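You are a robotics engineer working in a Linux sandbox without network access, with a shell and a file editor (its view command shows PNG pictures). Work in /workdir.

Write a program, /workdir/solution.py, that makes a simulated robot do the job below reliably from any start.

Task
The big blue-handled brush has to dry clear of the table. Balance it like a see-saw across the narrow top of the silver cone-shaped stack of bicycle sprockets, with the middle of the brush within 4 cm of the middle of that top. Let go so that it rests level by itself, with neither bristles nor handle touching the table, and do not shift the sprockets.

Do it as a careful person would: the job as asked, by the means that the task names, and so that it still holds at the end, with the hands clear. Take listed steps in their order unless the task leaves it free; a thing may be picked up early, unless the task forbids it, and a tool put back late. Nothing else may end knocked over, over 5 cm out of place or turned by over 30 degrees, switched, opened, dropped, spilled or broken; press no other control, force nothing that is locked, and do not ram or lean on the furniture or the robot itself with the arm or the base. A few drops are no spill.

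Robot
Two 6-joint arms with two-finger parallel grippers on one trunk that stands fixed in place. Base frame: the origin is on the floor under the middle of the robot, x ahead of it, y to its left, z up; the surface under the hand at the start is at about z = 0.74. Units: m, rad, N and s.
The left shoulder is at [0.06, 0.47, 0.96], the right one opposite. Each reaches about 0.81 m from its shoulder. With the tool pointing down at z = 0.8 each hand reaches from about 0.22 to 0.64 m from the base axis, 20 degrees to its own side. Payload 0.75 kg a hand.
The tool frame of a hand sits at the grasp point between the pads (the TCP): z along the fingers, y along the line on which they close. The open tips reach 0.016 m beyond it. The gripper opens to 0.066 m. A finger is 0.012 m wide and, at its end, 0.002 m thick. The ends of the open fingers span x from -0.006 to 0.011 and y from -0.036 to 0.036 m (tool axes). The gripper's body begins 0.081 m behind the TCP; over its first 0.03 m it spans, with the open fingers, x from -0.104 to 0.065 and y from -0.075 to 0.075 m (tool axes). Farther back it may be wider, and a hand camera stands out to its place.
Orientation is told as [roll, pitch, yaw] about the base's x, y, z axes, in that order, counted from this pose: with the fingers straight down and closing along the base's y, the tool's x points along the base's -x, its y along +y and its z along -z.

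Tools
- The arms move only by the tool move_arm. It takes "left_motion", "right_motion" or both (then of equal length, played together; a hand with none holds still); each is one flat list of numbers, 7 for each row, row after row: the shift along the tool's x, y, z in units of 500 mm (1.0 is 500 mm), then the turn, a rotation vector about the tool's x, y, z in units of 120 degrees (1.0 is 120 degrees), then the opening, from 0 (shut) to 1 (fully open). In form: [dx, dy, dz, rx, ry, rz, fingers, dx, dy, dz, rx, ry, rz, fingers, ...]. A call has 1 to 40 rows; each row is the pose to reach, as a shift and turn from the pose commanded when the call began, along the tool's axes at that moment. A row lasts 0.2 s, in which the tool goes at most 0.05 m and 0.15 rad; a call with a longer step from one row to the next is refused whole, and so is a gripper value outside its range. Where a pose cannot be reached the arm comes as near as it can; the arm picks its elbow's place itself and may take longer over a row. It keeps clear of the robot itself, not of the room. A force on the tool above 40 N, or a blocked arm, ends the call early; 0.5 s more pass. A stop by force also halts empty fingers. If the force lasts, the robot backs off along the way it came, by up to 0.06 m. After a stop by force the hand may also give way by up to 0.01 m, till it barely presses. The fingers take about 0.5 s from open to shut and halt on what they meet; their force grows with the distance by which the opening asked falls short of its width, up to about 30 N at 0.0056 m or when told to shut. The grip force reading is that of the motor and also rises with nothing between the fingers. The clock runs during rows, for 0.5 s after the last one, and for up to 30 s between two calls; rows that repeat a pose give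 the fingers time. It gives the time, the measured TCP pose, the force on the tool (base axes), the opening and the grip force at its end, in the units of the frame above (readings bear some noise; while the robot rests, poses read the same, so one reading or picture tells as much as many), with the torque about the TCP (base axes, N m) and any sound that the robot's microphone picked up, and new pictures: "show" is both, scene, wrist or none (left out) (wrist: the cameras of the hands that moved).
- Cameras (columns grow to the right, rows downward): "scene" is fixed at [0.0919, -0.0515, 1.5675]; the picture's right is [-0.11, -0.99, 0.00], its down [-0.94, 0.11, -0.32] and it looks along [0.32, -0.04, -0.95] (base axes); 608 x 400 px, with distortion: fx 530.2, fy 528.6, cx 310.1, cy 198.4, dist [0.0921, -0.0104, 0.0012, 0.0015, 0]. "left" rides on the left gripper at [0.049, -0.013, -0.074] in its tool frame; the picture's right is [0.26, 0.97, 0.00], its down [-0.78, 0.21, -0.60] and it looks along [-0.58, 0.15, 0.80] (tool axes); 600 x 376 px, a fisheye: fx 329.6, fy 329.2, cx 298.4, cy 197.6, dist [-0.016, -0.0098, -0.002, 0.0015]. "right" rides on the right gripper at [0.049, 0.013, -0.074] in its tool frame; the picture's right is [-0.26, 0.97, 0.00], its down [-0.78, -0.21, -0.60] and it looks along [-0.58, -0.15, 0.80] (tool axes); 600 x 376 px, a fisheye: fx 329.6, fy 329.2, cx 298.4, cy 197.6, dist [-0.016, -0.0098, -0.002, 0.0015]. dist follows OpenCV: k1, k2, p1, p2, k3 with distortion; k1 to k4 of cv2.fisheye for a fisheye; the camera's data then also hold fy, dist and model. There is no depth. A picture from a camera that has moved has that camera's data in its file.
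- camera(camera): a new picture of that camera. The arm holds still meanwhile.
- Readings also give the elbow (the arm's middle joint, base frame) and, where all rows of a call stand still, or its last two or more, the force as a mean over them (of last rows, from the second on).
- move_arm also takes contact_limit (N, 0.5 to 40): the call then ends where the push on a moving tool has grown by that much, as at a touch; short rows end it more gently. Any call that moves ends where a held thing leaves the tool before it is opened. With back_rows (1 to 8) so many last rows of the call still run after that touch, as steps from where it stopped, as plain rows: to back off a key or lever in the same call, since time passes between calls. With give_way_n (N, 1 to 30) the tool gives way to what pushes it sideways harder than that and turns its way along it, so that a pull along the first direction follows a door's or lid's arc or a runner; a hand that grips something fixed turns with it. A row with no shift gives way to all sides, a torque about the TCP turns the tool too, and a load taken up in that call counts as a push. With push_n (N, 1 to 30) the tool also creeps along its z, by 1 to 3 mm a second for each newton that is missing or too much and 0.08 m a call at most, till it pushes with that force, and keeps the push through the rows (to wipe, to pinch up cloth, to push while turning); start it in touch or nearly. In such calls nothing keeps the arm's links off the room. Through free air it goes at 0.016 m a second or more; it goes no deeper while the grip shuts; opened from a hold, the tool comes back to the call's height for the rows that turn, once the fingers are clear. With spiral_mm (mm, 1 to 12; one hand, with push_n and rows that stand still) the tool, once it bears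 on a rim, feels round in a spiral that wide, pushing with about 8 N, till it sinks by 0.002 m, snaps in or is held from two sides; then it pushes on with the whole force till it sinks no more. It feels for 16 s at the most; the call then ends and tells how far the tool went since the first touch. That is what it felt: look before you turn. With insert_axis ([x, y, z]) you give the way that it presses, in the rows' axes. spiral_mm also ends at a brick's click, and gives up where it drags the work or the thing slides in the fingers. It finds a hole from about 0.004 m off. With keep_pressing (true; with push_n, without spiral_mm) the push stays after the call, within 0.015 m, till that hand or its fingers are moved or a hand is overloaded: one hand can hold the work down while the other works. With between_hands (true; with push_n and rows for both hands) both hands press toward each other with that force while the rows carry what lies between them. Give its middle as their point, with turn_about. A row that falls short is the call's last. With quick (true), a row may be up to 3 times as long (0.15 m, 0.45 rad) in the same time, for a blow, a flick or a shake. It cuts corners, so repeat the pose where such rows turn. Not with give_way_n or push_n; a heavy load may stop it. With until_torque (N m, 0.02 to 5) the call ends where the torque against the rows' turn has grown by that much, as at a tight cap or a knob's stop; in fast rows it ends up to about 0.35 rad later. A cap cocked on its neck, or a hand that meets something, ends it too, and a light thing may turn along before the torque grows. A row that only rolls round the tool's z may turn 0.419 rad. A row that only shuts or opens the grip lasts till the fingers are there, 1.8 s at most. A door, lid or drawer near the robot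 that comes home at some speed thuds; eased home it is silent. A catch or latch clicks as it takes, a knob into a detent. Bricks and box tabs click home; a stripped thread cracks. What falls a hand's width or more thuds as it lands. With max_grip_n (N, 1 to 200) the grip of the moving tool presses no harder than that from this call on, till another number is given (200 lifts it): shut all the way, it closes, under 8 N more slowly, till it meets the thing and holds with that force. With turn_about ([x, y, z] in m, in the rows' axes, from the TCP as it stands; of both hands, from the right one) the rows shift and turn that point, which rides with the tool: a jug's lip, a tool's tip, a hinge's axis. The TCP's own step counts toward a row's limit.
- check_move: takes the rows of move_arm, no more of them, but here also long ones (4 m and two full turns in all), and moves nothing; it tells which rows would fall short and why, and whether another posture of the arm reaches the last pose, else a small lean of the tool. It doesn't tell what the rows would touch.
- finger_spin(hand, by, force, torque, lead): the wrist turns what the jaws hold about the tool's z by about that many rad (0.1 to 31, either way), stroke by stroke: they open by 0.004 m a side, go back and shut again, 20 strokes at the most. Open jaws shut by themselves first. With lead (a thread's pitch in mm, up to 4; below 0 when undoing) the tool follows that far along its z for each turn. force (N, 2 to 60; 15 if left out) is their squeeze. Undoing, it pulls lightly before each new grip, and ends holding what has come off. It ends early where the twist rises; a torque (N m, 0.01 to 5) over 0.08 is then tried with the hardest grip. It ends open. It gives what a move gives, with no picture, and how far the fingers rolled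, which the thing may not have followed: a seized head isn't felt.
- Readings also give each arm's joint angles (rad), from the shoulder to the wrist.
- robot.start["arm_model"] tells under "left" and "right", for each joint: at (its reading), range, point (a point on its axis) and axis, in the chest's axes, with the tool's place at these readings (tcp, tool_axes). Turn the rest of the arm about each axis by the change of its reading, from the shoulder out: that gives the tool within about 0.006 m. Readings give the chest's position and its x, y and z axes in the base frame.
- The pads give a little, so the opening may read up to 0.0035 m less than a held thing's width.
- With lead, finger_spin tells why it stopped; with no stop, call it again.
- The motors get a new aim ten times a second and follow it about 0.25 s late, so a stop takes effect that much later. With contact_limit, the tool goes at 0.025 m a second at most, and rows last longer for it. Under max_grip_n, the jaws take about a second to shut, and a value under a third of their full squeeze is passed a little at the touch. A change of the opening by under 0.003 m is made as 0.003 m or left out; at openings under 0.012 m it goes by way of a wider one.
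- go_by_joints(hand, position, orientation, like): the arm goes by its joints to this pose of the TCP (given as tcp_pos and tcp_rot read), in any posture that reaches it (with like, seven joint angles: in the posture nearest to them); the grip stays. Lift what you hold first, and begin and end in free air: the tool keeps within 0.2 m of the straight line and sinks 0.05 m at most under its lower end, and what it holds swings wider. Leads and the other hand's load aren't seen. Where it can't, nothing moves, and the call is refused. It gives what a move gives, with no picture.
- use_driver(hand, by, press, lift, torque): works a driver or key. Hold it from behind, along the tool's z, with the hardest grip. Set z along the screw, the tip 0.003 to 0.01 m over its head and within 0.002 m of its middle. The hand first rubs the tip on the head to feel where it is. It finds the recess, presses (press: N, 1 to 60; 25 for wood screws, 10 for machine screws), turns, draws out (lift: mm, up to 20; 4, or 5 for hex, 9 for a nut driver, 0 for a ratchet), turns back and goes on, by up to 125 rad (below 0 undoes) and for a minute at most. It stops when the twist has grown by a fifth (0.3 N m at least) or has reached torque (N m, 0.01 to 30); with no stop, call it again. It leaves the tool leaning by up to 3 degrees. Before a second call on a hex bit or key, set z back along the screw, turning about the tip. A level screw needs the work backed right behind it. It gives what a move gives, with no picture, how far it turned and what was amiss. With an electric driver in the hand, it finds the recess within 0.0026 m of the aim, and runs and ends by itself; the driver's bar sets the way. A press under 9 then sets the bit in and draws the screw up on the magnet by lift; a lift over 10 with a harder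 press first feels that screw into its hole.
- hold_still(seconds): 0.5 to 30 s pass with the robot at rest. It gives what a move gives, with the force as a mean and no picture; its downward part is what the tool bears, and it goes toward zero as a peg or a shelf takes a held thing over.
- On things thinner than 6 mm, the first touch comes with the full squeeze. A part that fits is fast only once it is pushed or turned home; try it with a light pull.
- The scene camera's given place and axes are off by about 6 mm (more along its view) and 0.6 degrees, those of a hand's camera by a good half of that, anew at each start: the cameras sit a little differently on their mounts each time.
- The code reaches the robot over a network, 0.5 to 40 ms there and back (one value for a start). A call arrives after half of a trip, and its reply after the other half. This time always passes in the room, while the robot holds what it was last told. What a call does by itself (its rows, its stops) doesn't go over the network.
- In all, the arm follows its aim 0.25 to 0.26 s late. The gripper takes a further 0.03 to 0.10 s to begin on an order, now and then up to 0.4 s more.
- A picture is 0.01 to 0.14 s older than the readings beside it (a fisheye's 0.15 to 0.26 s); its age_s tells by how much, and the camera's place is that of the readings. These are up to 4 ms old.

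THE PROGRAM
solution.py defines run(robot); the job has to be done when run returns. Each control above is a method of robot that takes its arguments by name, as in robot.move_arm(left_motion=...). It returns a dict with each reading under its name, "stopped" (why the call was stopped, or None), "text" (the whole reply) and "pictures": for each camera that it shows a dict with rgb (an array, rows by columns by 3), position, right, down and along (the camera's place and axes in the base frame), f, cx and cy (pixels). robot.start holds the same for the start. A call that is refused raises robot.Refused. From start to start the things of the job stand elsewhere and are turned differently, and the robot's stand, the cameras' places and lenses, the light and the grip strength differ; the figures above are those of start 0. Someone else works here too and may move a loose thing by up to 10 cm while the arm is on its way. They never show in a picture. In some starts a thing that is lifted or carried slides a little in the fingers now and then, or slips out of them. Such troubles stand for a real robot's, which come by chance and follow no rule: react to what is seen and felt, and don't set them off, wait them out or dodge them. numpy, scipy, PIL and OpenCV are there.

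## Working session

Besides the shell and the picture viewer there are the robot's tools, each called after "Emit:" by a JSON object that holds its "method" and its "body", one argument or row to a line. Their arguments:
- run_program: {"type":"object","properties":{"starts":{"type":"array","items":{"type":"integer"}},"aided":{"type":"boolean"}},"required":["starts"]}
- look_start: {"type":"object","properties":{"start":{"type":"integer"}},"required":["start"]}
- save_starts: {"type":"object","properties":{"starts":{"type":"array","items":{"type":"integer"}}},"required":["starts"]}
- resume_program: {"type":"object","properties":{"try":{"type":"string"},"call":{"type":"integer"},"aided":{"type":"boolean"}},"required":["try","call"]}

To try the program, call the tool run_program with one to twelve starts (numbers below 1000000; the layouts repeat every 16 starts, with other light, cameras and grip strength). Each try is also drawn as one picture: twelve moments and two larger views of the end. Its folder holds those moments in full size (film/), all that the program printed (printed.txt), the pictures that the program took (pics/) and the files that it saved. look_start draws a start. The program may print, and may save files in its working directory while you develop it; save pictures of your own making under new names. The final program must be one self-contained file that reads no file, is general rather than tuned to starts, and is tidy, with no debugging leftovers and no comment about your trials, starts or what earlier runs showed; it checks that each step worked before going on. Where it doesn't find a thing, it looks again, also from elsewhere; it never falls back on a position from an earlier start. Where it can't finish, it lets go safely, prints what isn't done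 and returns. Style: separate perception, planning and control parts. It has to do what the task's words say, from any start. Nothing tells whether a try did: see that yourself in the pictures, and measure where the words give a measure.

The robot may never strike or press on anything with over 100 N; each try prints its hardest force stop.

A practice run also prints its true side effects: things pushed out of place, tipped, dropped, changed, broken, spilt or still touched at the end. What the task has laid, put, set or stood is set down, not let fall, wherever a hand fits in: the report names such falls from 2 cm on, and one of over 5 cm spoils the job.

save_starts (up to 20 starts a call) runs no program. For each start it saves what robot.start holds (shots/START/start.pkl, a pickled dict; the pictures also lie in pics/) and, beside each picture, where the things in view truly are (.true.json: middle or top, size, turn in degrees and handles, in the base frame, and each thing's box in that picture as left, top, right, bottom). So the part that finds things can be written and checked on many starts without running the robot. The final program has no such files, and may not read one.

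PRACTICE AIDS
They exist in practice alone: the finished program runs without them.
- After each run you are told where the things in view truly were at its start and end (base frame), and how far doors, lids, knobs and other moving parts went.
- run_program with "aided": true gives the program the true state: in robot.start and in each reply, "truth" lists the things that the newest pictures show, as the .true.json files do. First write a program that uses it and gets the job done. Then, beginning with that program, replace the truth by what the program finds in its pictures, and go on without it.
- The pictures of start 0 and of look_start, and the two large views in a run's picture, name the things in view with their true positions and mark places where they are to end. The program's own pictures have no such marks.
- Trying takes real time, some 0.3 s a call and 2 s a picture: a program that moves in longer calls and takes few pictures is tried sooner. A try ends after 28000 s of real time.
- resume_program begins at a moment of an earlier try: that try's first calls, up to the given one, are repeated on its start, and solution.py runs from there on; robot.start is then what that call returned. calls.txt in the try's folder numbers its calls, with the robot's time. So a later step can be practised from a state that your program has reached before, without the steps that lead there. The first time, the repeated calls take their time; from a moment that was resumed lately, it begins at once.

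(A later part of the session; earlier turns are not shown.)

View /tmp/fw.png

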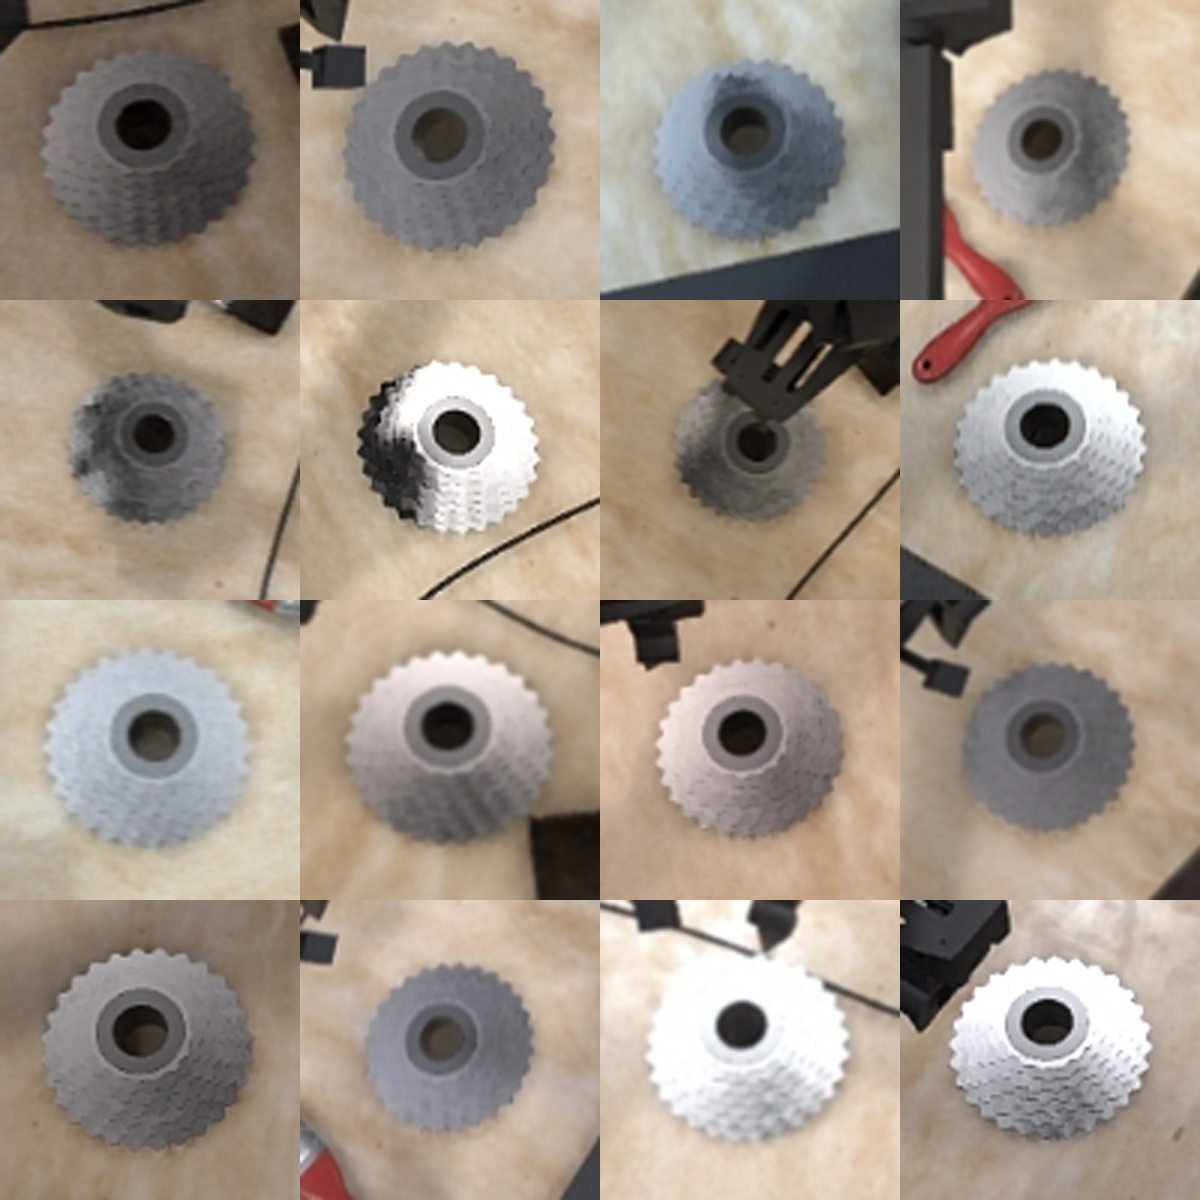

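View /tmp/w0.png

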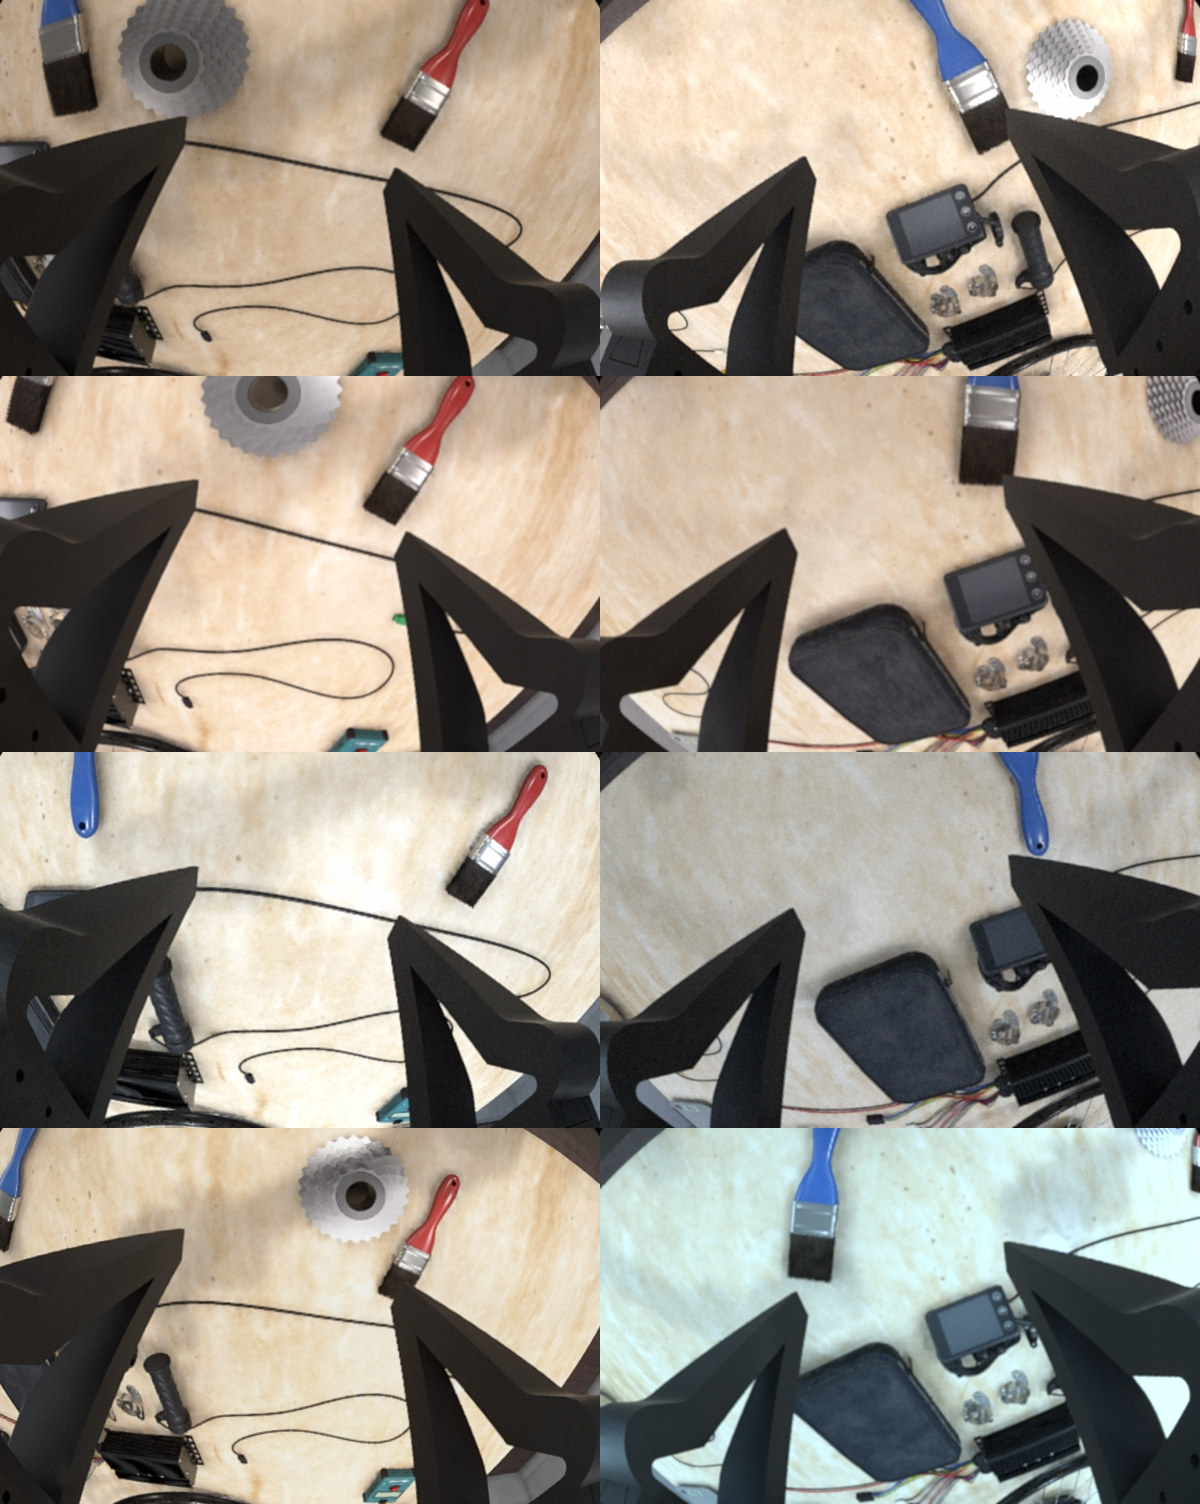

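```bash
mkdir -p /workdir/dev; cd /workdir; cat > dev/base.py <<'E'
import numpy as np, pickle, time
from scipy.spatial.transform import Rotation as Rot
R0=np.diag([-1.,1,-1])
def rot_of(rpy): return Rot.from_euler('xyz',rpy).as_matrix()@R0
def hand_rot(yaw,tilt=0): return Rot.from_euler('ZY',[yaw,-tilt]).as_matrix()@R0
LOG=[]
class Rb:
    def __init__(s,robot):
        s.r=robot; s.last=robot.start; s.grip={'left':1.,'right':1.}; LOG.append(('start',{},robot.start)); s.truth={}; s.upd(robot.start)
    def upd(s,r):
        for t in r.get('truth',[]) or []:
            s.truth[t['name']]=t
    def call(s,name,tag='',**k):
        r=getattr(s.r,name)(**k); LOG.append((name+':'+tag,k,r))
        if 'left_tcp_pos' in r: s.last=r
        s.upd(r)
        return r
    def pose(s,h): return np.array(s.last[h+'_tcp_pos']),rot_of(s.last[h+'_tcp_rot'])
    def step(s,h,p,R,grip=None,v=0.03,w=0.13,hold=0,tag='',**k):
        if grip is not None: s.grip[h]=grip
        p0,Rc=s.pose(h); d=Rc.T@(np.array(p)-p0); rv=Rot.from_matrix(Rc.T@R).as_rotvec()
        n=int(max(1,np.ceil(np.linalg.norm(d)/v),np.ceil(np.linalg.norm(rv)/w)))
        rows=[]
        for i in list(range(1,n+1))+[n]*hold:
            rows+=list(d*i/n/0.5)+list(rv*i/n/np.radians(120))+[s.grip[h]]
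        r=s.call('move_arm',tag,**{h+'_motion':[float(x) for x in rows]},**k)
        p1,R1=s.pose(h)
        print(tag,h,'t',r['t'],'err',np.round((p1-p)*1000,1),np.round(np.degrees(Rot.from_matrix(R1@R.T).as_rotvec()),1),'F',r[h+'_force'],'w',r[h+'_gripper_width'],r[h+'_grasp_force'],'stop',r['stopped'])
        return r
    def go(s,h,p,R,n=2,**k):
        show=k.pop('show',None)
        for i in range(n):
            kk=dict(k)
            if i==n-1 and show: kk['show']=show
            r=s.step(h,p,R,**kk)
        return r
    def brush(s):
        b=s.truth['degreasing brush']; print('   brush',b['centre'],b['yaw'],b['tilt'],b['foot_top_z'],b['handles']); return b
def save(): pickle.dump(LOG,open('log.pkl','wb'))
E
cat > dev/e1.py <<'E'
def run(robot):
    rb=Rb(robot)
    try: main(rb)
    finally: save()
def main(rb):
    b=rb.brush(); c=np.array(b['centre']); yaw=np.radians(b['yaw']); u=np.array([np.cos(yaw),np.sin(yaw),0])
    F=np.array(rb.truth['freewheel']['centre'])
    rb.go('left',[0.3,0.3,0.98],hand_rot(0),tag='park')
    R=hand_rot(yaw)
    g=c-0.03*u
    for back,z in [(0.1,0.95),(0.08,0.88),(0.04,0.84),(0.0,0.80),(0,0.775)]:
        p=g-back*u; p[2]=z
        r=rb.go('right',p,R,tag='look',show='both')
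    print(r['text'])
    p[2]=0.745
    r=rb.step('right',p,R,v=0.003,contact_limit=4,tag='touch',show='wrist'); print(r['text'])
    p,R1=rb.pose('right')
    r=rb.step('right',p+[0,0,0.003],R1,tag='up',show='wrist')
    p,R1=rb.pose('right')
    r=rb.step('right',p,R1,grip=0,hold=3,tag='close',show='both'); print(r['text']); rb.brush()
    p,R1=rb.pose('right')
    r=rb.go('right',p+[0,0,0.05],R1,v=0.01,tag='lift',show='both'); rb.brush()
    yaw2=np.arctan2(F[1]+0.47,F[0]-0.06); u2=np.array([np.cos(yaw2),np.sin(yaw2),0])
    q=F-0.045*u2; q[2]=p[2]+0.05
    r=rb.go('right',q,hand_rot(yaw2),n=3,v=0.02,tag='over',show='both'); b=rb.brush()
    d=F-np.array(b['centre'])-0.015*u2; d[2]=0
    q=rb.pose('right')[0]+d
    r=rb.go('right',q,hand_rot(yaw2),v=0.02,tag='over',show='both'); b=rb.brush()
    for i in range(8):
        p,R1=rb.pose('right')
        r=rb.step('right',p-[0,0,0.004],R1,v=0.004,tag='down',show='both'); b=rb.brush()
        if b['foot_top_z'][0]<0.7745 and b['centre'][2]<0.7835: break
    p,R1=rb.pose('right')
    r=rb.step('right',p,R1,grip=0.7,hold=3,tag='open',show='both'); rb.brush()
    r=rb.step('right',p+[0,0,0.1],R1,v=0.01,tag='up',show='both'); rb.brush()
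E
cat dev/base.py dev/e1.py > solution.py
```

```text
(no output)
```

Emit:
{"method": "run_program", "body": {
  "starts": [0],
  "aided": true
}}

```text
start 0: the program ran to its end; ended at 30 s after 26 calls; force stops 0; side effects: none; picture: runs/002_start0/film.png
truly, at the start (base frame, m): degreasing brush middle [0.385, -0.129, 0.748], turned 14.0 degrees; freewheel middle [0.425, 0.001, 0.757], turned -92.0 degrees; freewheel sprockets middle [0.425, 0.001, 0.752], turned to 0.0 degrees (shut 0.0, open 360.0); grease brush middle [0.38, 0.22, 0.746], turned -10.0 degrees; plus key middle [0.566, -0.154, 0.785], slid to -0.0 (shut 0.0, open 0.002); power key middle [0.553, -0.156, 0.771], slid to -0.0 (shut 0.0, open 0.002); display lead middle [0.573, -0.061, 0.752]; minus key middle [0.54, -0.158, 0.757], slid to -0.0 (shut 0.0, open 0.002); handlebar display middle [0.583, -0.181, 0.767], turned -90.0 degrees; display plug middle [0.575, 0.296, 0.744], turned 180.0 degrees; throttle grip middle [0.654, -0.069, 0.76], turned to -0.0 degrees (shut 0.0, open 65.0); zip slider middle [0.608, -0.287, 0.765], slid to 0.0 (shut 0.0, open 0.197); throttle lead middle [0.714, 0.152, 0.744]; twist throttle middle [0.73, -0.065, 0.761], turned -78.0 degrees; left clamp screw middle [0.713, -0.165, 0.75], turned to 0.0 degrees (shut 0.0, open 360.0); hose clamp middle [0.719, -0.146, 0.75], turned -90.0 degrees
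truly, at the end (base frame, m): degreasing brush middle [0.413, -0.014, 0.781], turned 52.0 degrees; freewheel middle [0.425, 0.001, 0.757], turned -92.0 degrees; freewheel sprockets middle [0.425, 0.001, 0.752], turned to -0.0 degrees (shut 0.0, open 360.0); display lead middle [0.573, -0.061, 0.752]; minus key middle [0.54, -0.158, 0.757], slid to -0.0 (shut 0.0, open 0.002); power key middle [0.553, -0.156, 0.771], slid to -0.0 (shut 0.0, open 0.002); plus key middle [0.566, -0.154, 0.785], slid to -0.0 (shut 0.0, open 0.002); grease brush middle [0.38, 0.22, 0.746], turned -10.0 degrees; handlebar display middle [0.583, -0.181, 0.767], turned -90.0 degrees; throttle grip middle [0.654, -0.069, 0.76], turned to -0.0 degrees (shut 0.0, open 65.0); zip slider middle [0.608, -0.287, 0.765], slid to 0.0 (shut 0.0, open 0.197); twist throttle middle [0.73, -0.065, 0.761], turned -78.0 degrees; display plug middle [0.575, 0.296, 0.744], turned 180.0 degrees; hose clamp middle [0.719, -0.146, 0.75], turned -90.0 degrees; left clamp screw middle [0.713, -0.165, 0.75], turned to 0.0 degrees (shut 0.0, open 360.0); torque arm middle [0.728, -0.135, 0.742], turned -90.0 degrees
truly, parts that move: freewheel sprockets turns from 0 (shut) to 360 (open) degrees: 0 at the start, 0 to 0 on the way, -0 at the end; plus key slides from 0 (shut) to 2 (open) mm: -0 at the start, -0 to -0 on the way, -0 at the end; power key slides from 0 (shut) to 2 (open) mm: -0 at the start, -0 to -0 on the way, -0 at the end; minus key slides from 0 (shut) to 2 (open) mm: -0 at the start, -0 to -0 on the way, -0 at the end; throttle grip turns from 0 (shut) to 65 (open) degrees: -0 at the start, -0 to -0 on the way, -0 at the end; zip slider slides from 0 (shut) to 197 (open) mm: 0 at the start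, 0 to 0 on the way, 0 at the end; left clamp screw turns from 0 (shut) to 360 (open) degrees: 0 at the start, 0 to 0 on the way, 0 at the end; case lid turns from 0 (shut) to 170 (open) degrees: -0 at the start, -0 to -0 on the way, -0 at the end
: [-0.004, 0.003, 0.002]
left_force: [-2.1, -0.2, -0.4]
left_mean force: [-1.26, 0.45, -0.74]
left_torque: [0.01, -0.22, 0.01]
left_gripper_width: 0.0661
left_grasp_force: 0.1
left_joint angles: [0.613, -0.185, 0.0, 2.049, 0.005, 1.279, 0.611]
left_elbow: [0.063, 0.4681, 1.2659]
right_tcp_pos: [0.3534, -0.1385, 0.7613]
right_tcp_rot: [-0.004, 0.011, 0.239]
right_force: [0.2, 0.9, 0.5]
right_mean force: [0.11, 0.96, -0.76]
right_torque: [0.18, -0.2, 0.02]
right_gripper_width: 0.0223
right_grasp_force: 29.9
right_joint angles: [0.845, 0.635, 0.0, 1.688, 0.005, 0.831, 0.604]
right_elbow: [0.21, -0.301, 1.166]
right joints allow a turn about the tool's z of: [2.443, -3.665]
chest position: [-0.0, 0.0001, 0.96]
chest axes: [[1.0, 0.0, 0.0], [0.0, 1.0, 0.0], [0.0, 0.0, 1.0]]
   brush [0.385, -0.126, 0.748] 11.0 0 [0.74, 0.757] [[0.322, -0.139, 0.748]]
lift right t 18.1 err [-4.1 -4.  -9.7] [-1.  1.  0.] F [-0.5, 0.0, -11.4] w 0.0223 30.1 stop None
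lift right t 19.1 err [ 0.1 -0.2  0.9] [-0.  -0.1  0. ] F [0.8, 2.3, -9.5] w 0.0223 30.0 stop None
   brush [0.384, -0.126, 0.799] 12.0 1 [0.789, 0.809] [[0.321, -0.139, 0.799]]
over right t 20.9 err [ 4.8  2.  21.7] [ 1.5 -1.6 -0.6] F [-14.1, -18.4, -0.2] w 0.0223 30.1 stop None
over right t 21.8 err [0.3 0.8 1.5] [ 0.  -0.2  0.3] F [-8.3, -12.4, 2.7] w 0.0223 30.0 stop None
over right t 22.6 err [-0.5  1.4  0. ] [0.1 0.2 0.2] F [-8.9, -10.2, 2.4] w 0.0223 29.7 stop None
   brush [0.415, 0.0, 0.8] 52.0 2 [0.788, 0.812] [[0.375, -0.051, 0.797]]
over right t 23.3 err [ -1.4   1.4 -10. ] [-0.8  0.9  0.1] F [8.4, 11.3, 0.4] w 0.0223 30.2 stop None
over right t 24.1 err [ -3.4  -3.2 -15.1] [-1.2  0.8  0.1] F [14.9, 18.7, -7.3] w 0.0223 30.3 stop None
   brush [0.412, -0.015, 0.784] 52.0 0 [0.775, 0.792] [[0.372, -0.065, 0.783]]
down right t 25.0 err [0.9 0.4 4.4] [ 0.2 -0.2 -0. ] F [11.8, 16.2, -5.0] w 0.0223 30.4 stop None
   brush [0.413, -0.014, 0.784] 52.0 0 [0.775, 0.793] [[0.373, -0.065, 0.783]]
down right t 26.0 err [0.5 0.3 2.6] [ 0.3 -0.3  0. ] F [13.9, 17.7, -3.9] w 0.0223 29.6 stop None
   brush [0.414, -0.014, 0.783] 52.0 1 [0.774, 0.792] [[0.374, -0.064, 0.782]]
open right t 27.6 err [ 0.4 -0.1 -0.8] [ 0.1 -0.1  0.1] F [12.0, 14.7, -3.9] w 0.0461 0.0 stop None
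   brush [0.413, -0.014, 0.781] 52.0 3 [0.767, 0.795] [[0.374, -0.065, 0.778]]
up right t 30.3 err [-1.2 -2.4 -7.7] [-0.5  0.4  0.1] F [1.1, 0.5, -8.0] w 0.0461 0.0 stop None
   brush [0.413, -0.014, 0.781] 52.0 3 [0.767, 0.795] [[0.374, -0.065, 0.778]]
```

```bash
cd /workdir; ls runs/002_start0 runs/002_start0/pics; cat runs/002_start0/printed.txt | grep -v "^left_\|^right_\|^chest" | head -40; cat runs/002_start0/calls.txt | head
```

```text
runs/002_start0:
calls.txt
film
film.png
log.pkl
pics
printed.txt
solution.py

runs/002_start0/pics:
000_left.json
000_left.png
000_right.json
000_right.png
000_scene.json
000_scene.png
004_right.json
004_right.png
004_scene.json
004_scene.png
006_right.json
006_right.png
006_scene.json
006_scene.png
008_right.json
008_right.png
008_scene.json
008_scene.png
010_right.json
010_right.png
010_scene.json
010_scene.png
012_right.json
012_right.png
012_scene.json
012_scene.png
013_right.json
013_right.png
014_right.json
014_right.png
015_right.json
015_right.png
015_scene.json
015_scene.png
017_right.json
017_right.png
017_scene.json
017_scene.png
020_right.json
020_right.png
020_scene.json
020_scene.png
022_right.json
022_right.png
022_scene.json
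022_scene.png
023_right.json
023_right.png
023_scene.json
023_scene.png
024_right.json
024_right.png
024_scene.json
024_scene.png
025_right.json
025_right.png
025_scene.json
025_scene.png
026_right.json
026_right.png
026_scene.json
026_scene.png
   brush [0.385, -0.129, 0.748] 14.0 0 [0.74, 0.757] [[0.323, -0.145, 0.748]]
park left t 2.4 err [ 1.8 -2.4 -1.1] [0.  0.2 0. ] F [10.5, -9.5, 0.7] w 0.0661 0.0 stop None
park left t 3.1 err [-1.8  1.6 -0.8] [-0.1  0.1  0. ] F [11.3, -9.1, 1.6] w 0.0661 0.1 stop None
look right t 4.5 err [ 0.9  0.  -6. ] [-1.2  0.5 -0.1] F [9.7, 13.2, -0.2] w 0.0661 0.0 stop None
look right t 5.2 err [-0.8  0.2  0.2] [ 0.  -0.2 -0. ] F [9.7, 14.3, 0.5] w 0.0661 0.0 stop None
look right t 6.4 err [ 1.3  3.2 14.2] [ 1.7 -1.2 -0. ] F [0.0, 1.2, 6.7] w 0.0661 0.0 stop None
look right t 7.1 err [0.8 0.5 0.4] [ 0.3  0.1 -0. ] F [0.0, 1.3, 5.5] w 0.0661 0.0 stop None
look right t 8.1 err [-6.1 -3.9 -3.9] [-0.7  0.7 -0. ] F [-8.2, -9.3, 2.7] w 0.0661 0.1 stop None
look right t 8.8 err [ 1.7  1.1 -1.1] [ 0.1  0.1 -0.1] F [-9.9, -10.7, 1.8] w 0.0661 0.0 stop None
look right t 9.8 err [-1.3 -2.1  2.4] [ 0.  -0.1 -0.1] F [-9.2, -10.0, 4.3] w 0.0661 0.1 stop None
look right t 10.6 err [ 2.7  1.7 -1.2] [ 0.1 -0.2  0.2] F [-10.7, -10.7, 2.9] w 0.0661 0.0 stop None
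look right t 11.3 err [3.7 2.7 4.5] [ 0.2 -0.4  0.2] F [2.7, 1.8, 5.4] w 0.0661 0.1 stop None
look right t 12.2 err [ 0.8  0.2 -2.1] [-0.1 -0.1 -0.3] F [3.4, 2.1, 5.7] w 0.0661 0.1 stop None
t: 12.2
right joints allow a turn about the tool's z of: [2.443, -3.665]
touch right t 13.9 err [-1.7 -1.3 16. ] [-0.2  0.4 -0.3] F [-1.4, -0.1, -2.8] w 0.0661 0.1 stop stopped in row 6 (right hand): the force on the tool changed by as much as was asked; the commanded pose now lies on the row's line, as far along as the tool got
t: 13.9
right joints allow a turn about the tool's z of: [2.443, -3.665]
stopped in row 6 (right hand): the force on the tool changed by as much as was asked; the commanded pose now lies on the row's line, as far along as the tool got
up right t 14.6 err [-1.  -0.9 -3. ] [-0.2  0.2  0. ] F [-0.2, 0.3, -4.4] w 0.0661 0.1 stop None
close right t 16.4 err [0.2 0.  0.3] [ 0.1  0.  -0. ] F [0.2, 0.9, 0.5] w 0.0223 29.9 stop None
t: 16.4
right joints allow a turn about the tool's z of: [2.443, -3.665]
   brush [0.385, -0.126, 0.748] 11.0 0 [0.74, 0.757] [[0.322, -0.139, 0.748]]
lift right t 18.1 err [-4.1 -4.  -9.7] [-1.  1.  0.] F [-0.5, 0.0, -11.4] w 0.0223 30.1 stop None
lift right t 19.1 err [ 0.1 -0.2  0.9] [-0.  -0.1  0. ] F [0.8, 2.3, -9.5] w 0.0223 30.0 stop None
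   brush [0.384, -0.126, 0.799] 12.0 1 [0.789, 0.809] [[0.321, -0.139, 0.799]]
over right t 20.9 err [ 4.8  2.  21.7] [ 1.5 -1.6 -0.6] F [-14.1, -18.4, -0.2] w 0.0223 30.1 stop None
over right t 21.8 err [0.3 0.8 1.5] [ 0.  -0.2  0.3] F [-8.3, -12.4, 2.7] w 0.0223 30.0 stop None
over right t 22.6 err [-0.5  1.4  0. ] [0.1 0.2 0.2] F [-8.9, -10.2, 2.4] w 0.0223 29.7 stop None
   brush [0.415, 0.0, 0.8] 52.0 2 [0.788, 0.812] [[0.375, -0.051, 0.797]]
over right t 23.3 err [ -1.4   1.4 -10. ] [-0.8  0.9  0.1] F [8.4, 11.3, 0.4] w 0.0223 30.2 stop None
over right t 24.1 err [ -3.4  -3.2 -15.1] [-1.2  0.8  0.1] F [14.9, 18.7, -7.3] w 0.0223 30.3 stop None
   brush [0.412, -0.015, 0.784] 52.0 0 [0.775, 0.792] [[0.372, -0.065, 0.783]]
down right t 25.0 err [0.9 0.4 4.4] [ 0.2 -0.2 -0. ] F [11.8, 16.2, -5.0] w 0.0223 30.4 stop None
   brush [0.413, -0.014, 0.784] 52.0 0 [0.775, 0.793] [[0.373, -0.065, 0.783]]
down right t 26.0 err [0.5 0.3 2.6] [ 0.3 -0.3  0. ] F [13.9, 17.7, -3.9] w 0.0223 29.6 stop None
   brush [0.414, -0.014, 0.783] 52.0 1 [0.774, 0.792] [[0.374, -0.064, 0.782]]
open right t 27.6 err [ 0.4 -0.1 -0.8] [ 0.1 -0.1  0.1] F [12.0, 14.7, -3.9] w 0.0461 0.0 stop None
   brush [0.413, -0.014, 0.781] 52.0 3 [0.767, 0.795] [[0.374, -0.065, 0.778]]
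1 2.4 s move_arm
2 3.1 s move_arm
3 4.5 s move_arm
4 5.2 s move_arm
5 6.4 s move_arm
6 7.1 s move_arm
7 8.1 s move_arm
8 8.8 s move_arm
9 9.8 s move_arm
10 10.6 s move_arm
```

View /workdir/runs/002_start0/film.png

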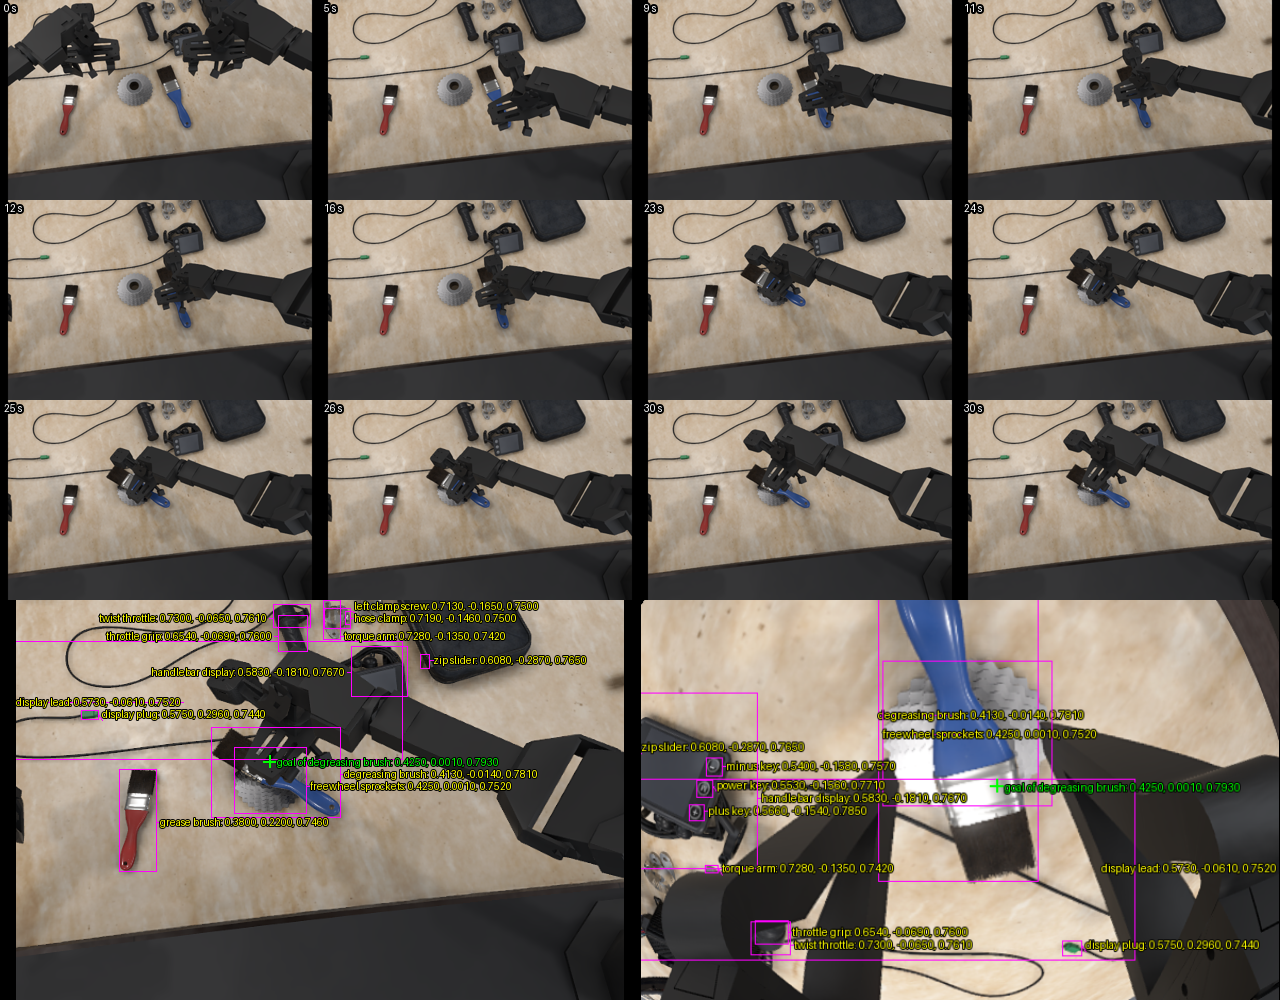

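```bash
cd /workdir; python - <<'E'
import cv2,numpy as np,glob
fs=sorted(glob.glob('runs/002_start0/pics/*_right.png'))[1:]
ims=[cv2.imread(f) for f in fs]
for im,f in zip(ims,fs): cv2.putText(im,f[-13:],(5,370),0,0.6,(0,255,255),2)
ims=[ims[i] for i in [0,1,2,3,4,5,7,8,9,10,13,14]]
cv2.imwrite('/tmp/a.png',np.vstack([np.hstack(ims[r*3:r*3+3]) for r in range(4)]))
E
cat > dev/kin.py <<'E'
import numpy as np
from scipy.spatial.transform import Rotation as Rot
R0=np.diag([-1.,1,-1])
def rot_of(rpy): return Rot.from_euler('xyz',rpy).as_matrix()@R0
class Kin:
    def __init__(s,start,h):
        m=start['arm_model'][h]; s.at=np.array(m['at']); s.rng=np.array(m['range']); c=np.array(start['chest position'])
        s.pt=np.array(m['point'])+c; s.ax=np.array(m['axis']); s.tcp=np.array(m['tcp'])+c; s.R=np.array(m['tool_axes']).T
        s.R=Rot.from_matrix(s.R).as_matrix()
        s.idx=[0,1,3,4,5,6]
        for j in s.idx: s.ax[j]/=np.linalg.norm(s.ax[j])
    def fk(s,q,jac=False):
        R=np.eye(3); t=np.zeros(3); P=[];A=[]
        for j in s.idx:
            P.append(R@s.pt[j]+t); A.append(R@s.ax[j])
            Rj=Rot.from_rotvec(s.ax[j]*(q[j]-s.at[j])).as_matrix()
            t=R@(s.pt[j]-Rj@s.pt[j])+t; R=R@Rj
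        p=R@s.tcp+t; Rt=R@s.R
        if jac:
            J=np.array([np.r_[np.cross(a,p-o),a] for a,o in zip(A,P)]).T
            return p,Rt,J
        return p,Rt
    def ik(s,p,R,q):
        q=np.array(q,float)
        for i in range(50):
            p1,R1,J=s.fk(q,True); e=np.r_[p-p1,Rot.from_matrix(R@R1.T).as_rotvec()]
            if np.abs(e).max()<1e-6: break
            d=np.linalg.solve(J.T@J+1e-6*np.eye(6),J.T@e); d*=min(1,0.3/np.abs(d).max()); q[s.idx]+=d
        return q
E
python - <<'E'
import sys; sys.path.insert(0,'/workdir/dev')
from kin import *
import pickle
np.set_printoptions(precision=2,suppress=True,linewidth=200)
L=pickle.load(open('/workdir/runs/002_start0/log.pkl','rb'))
st=L[0][2]; h='right'; K=Kin(st,h)
p=np.array(st[h+'_tcp_pos']);R=rot_of(st[h+'_tcp_rot']); qp=np.array(st[h+'_joint angles'])
print(L[-1][2].keys())
for n,k,r in L[1:]:
    if h+'_motion' not in k: continue
    row=np.array(k[h+'_motion'][-7:])
    if r['stopped']: row=row*0.47
    p=p+R@row[:3]*0.5; R=R@Rot.from_rotvec(row[3:6]*np.radians(120)).as_matrix()
    q=np.array(r[h+'_joint angles']); qc=K.ik(p,R,q); pf,Rf,J=K.fk(q,True)
    tau=J.T@np.r_[r[h+'_force'],r[h+'_torque']]
    print(n[9:].ljust(6),'fkerr',(pf-r[h+'_tcp_pos'])*1000,'dq',np.degrees(q-qp)[K.idx],'cmd-q',np.degrees(qc-q)[K.idx],'tau',tau); qp=q
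E
```

```text
dict_keys(['stopped', 'text', 't', 'left_tcp_pos', 'left_tcp_rot', 'left_force', 'left_torque', 'left_gripper_width', 'left_grasp_force', 'left_joint angles', 'left_elbow', 'right_tcp_pos', 'right_tcp_rot', 'right_force', 'right_torque', 'right_gripper_width', 'right_grasp_force', 'right_joint angles', 'right_elbow', "right joints allow a turn about the tool's z of", 'chest position', 'chest axes', 'truth', 'pictures'])
look   fkerr [-0.3   0.06  0.23] dq [15.99 -4.53 13.58 -0.17 -8.31  2.29] cmd-q [-0.04 -1.3   0.49  0.2  -0.55 -0.18] tau [-0.32  0.26 -4.53 -0.34 -2.83 -0.05]
look   fkerr [-0.08  0.64  0.05] dq [ 0.23 -1.38  0.57  0.06 -0.74  0.11] cmd-q [-0.29 -1.24  0.41  0.41 -0.32 -0.47] tau [-0.17  0.1  -4.93 -0.17 -3.   -0.01]
look   fkerr [ 0.14 -0.36 -0.39] dq [ -2.23   6.42   3.09   0.11 -11.34  -2.18] cmd-q [-0.23  0.84  0.43  0.51 -0.44 -0.66] tau [ 0.23 -2.22 -1.71  0.05  0.18  0.03]
look   fkerr [ 0.2  -0.17  0.21] dq [-0.29  1.89  0.11  0.29 -0.23 -0.4 ] cmd-q [-0.05  0.96  0.48  0.24 -0.28 -0.39] tau [ 0.27 -1.96 -1.55  0.13  0.02  0.02]
look   fkerr [0.43 0.07 0.32] dq [-3.21  9.   -4.18 -0.11 -3.61 -3.21] cmd-q [-0.29  1.03 -0.48  0.03 -0.39 -0.48] tau [0.18 0.88 4.49 0.22 2.93 0.11]
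look   fkerr [ 0.05 -0.2  -0.16] dq [-0.4   0.52 -1.43  0.    0.   -0.29] cmd-q [-0.16  0.58 -0.09 -0.11 -0.41 -0.4 ] tau [0.39 0.83 4.82 0.23 2.72 0.06]
look   fkerr [-0.01  0.41 -0.5 ] dq [-2.98  8.31 -6.07 -0.17 -2.41 -3.04] cmd-q [-0.13  1.23 -0.89 -0.15 -0.11 -0.26] tau [0.02 0.7  4.66 0.15 3.18 0.09]
look   fkerr [-0.47  0.12  0.08] dq [ 0.    1.09 -1.32 -0.11  0.23 -0.17] cmd-q [-0.09  0.83 -0.3   0.05 -0.21 -0.24] tau [0.29 0.65 4.61 0.26 2.53 0.11]
look   fkerr [-0.26  0.51  0.07] dq [ 0.    2.41  0.11  0.   -2.81  0.  ] cmd-q [-0.03  0.93  0.62  0.21 -0.75 -0.08] tau [-0.39 -2.61 -2.09 -0.08 -0.25  0.02]
look   fkerr [0.35 0.2  0.35] dq [ 0.    0.4   0.8  -0.06 -0.92  0.57] cmd-q [ 0.04  0.66  0.71  0.45 -0.46 -0.49] tau [-0.45 -2.83 -2.37 -0.24 -0.33 -0.06]
touch  fkerr [-0.37 -0.59 -0.44] dq [ 0.    1.38  0.52  0.34 -1.26 -0.17] cmd-q [ 0.05  0.92  0.31  0.22 -0.94 -0.53] tau [ 0.46  1.11  0.68  0.1  -0.13 -0.02]
up     fkerr [-0.04 -0.44 -0.43] dq [0.   0.   0.   0.   0.29 0.  ] cmd-q [ 0.05  0.53  0.31  0.21 -0.84 -0.53] tau [ 0.12  1.44  0.43  0.02 -0.52  0.03]
close  fkerr [-0.19  0.06  0.15] dq [ 0.   -0.11  0.    0.11  0.    0.  ] cmd-q [ 0.05  0.64  0.31  0.1  -0.84 -0.53] tau [ 0.22 -0.65 -0.7   0.03 -0.43 -0.02]
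lift   fkerr [0.48 0.31 0.03] dq [ 0.   -4.98 -0.34  0.    6.59 -0.11] cmd-q [ 0.04 -0.48 -0.01  0.06 -0.66 -0.37] tau [ 0.15  4.68  2.4   0.07 -0.37  0.01]
lift   fkerr [-0.07 -0.11 -0.31] dq [ 0.   -1.09 -0.46 -0.17  0.29  0.11] cmd-q [ 0.02 -0.41 -0.01  0.15 -0.87 -0.44] tau [ 0.42  3.91  1.46  0.12 -0.44 -0.01]
over   fkerr [-0.14  0.24  0.16] dq [  3.67  16.9  -36.21  -0.4   16.39 -34.21] cmd-q [ 0.22  1.96 -0.45  0.34 -0.46 -0.75] tau [-0.11  2.74  6.39 -0.12  4.31 -0.01]
over   fkerr [-0.16  0.15  0.  ] dq [ 0.23  2.46 -0.69  0.17  0.4  -0.57] cmd-q [ 0.16  1.96 -0.21  0.46 -0.72 -0.66] tau [-0.58  1.14  4.08 -0.22  3.41  0.02]
over   fkerr [-0.65  0.05 -0.7 ] dq [ 0.    0.23  0.    0.4  -0.06  0.  ] cmd-q [ 0.1   1.77  0.02  0.18 -0.81 -0.52] tau [0.45 0.9  3.54 0.05 2.91 0.01]
over   fkerr [ 0.22 -0.51 -0.52] dq [-0.63  0.    2.01 -0.11 -0.8  -0.52] cmd-q [ 0.04 -0.07  1.62  0.04 -1.77 -0.41] tau [ 0.2  -2.02 -3.99  0.2  -2.37  0.02]
over   fkerr [ 0.44  0.03 -0.23] dq [ 0.   -0.4   1.78 -0.34 -1.2   0.  ] cmd-q [-0.09 -1.54  1.43  0.16 -1.48 -0.37] tau [-0.06  0.3  -5.22  0.06 -4.52  0.02]
down   fkerr [0.24 0.51 0.43] dq [ 0.   -0.11  0.    0.   -0.23  0.  ] cmd-q [-0.09 -1.05  1.51  0.16 -1.72 -0.37] tau [ 0.41 -0.07 -4.41  0.22 -3.53  0.03]
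down   fkerr [-0.14  0.37 -0.12] dq [ 0.    0.    0.4   0.   -0.69  0.  ] cmd-q [-0.09 -0.66  1.19  0.16 -1.49 -0.37] tau [-0.02 -1.1  -5.52  0.13 -4.01  0.07]
open   fkerr [-0.02  0.26  0.37] dq [-0.06 -0.11  0.29  0.   -0.4  -0.11] cmd-q [-0.03 -0.55  0.9   0.16 -1.09 -0.25] tau [-0.11 -0.67 -4.57 -0.1  -3.45 -0.03]
up     fkerr [-0.22  0.23  0.32] dq [ 0.   -6.59 -6.07  0.   13.41  0.  ] cmd-q [-0.02 -1.15  0.44  0.16 -0.65 -0.19] tau [-0.3   3.76  1.59 -0.12 -0.71  0.  ]
```

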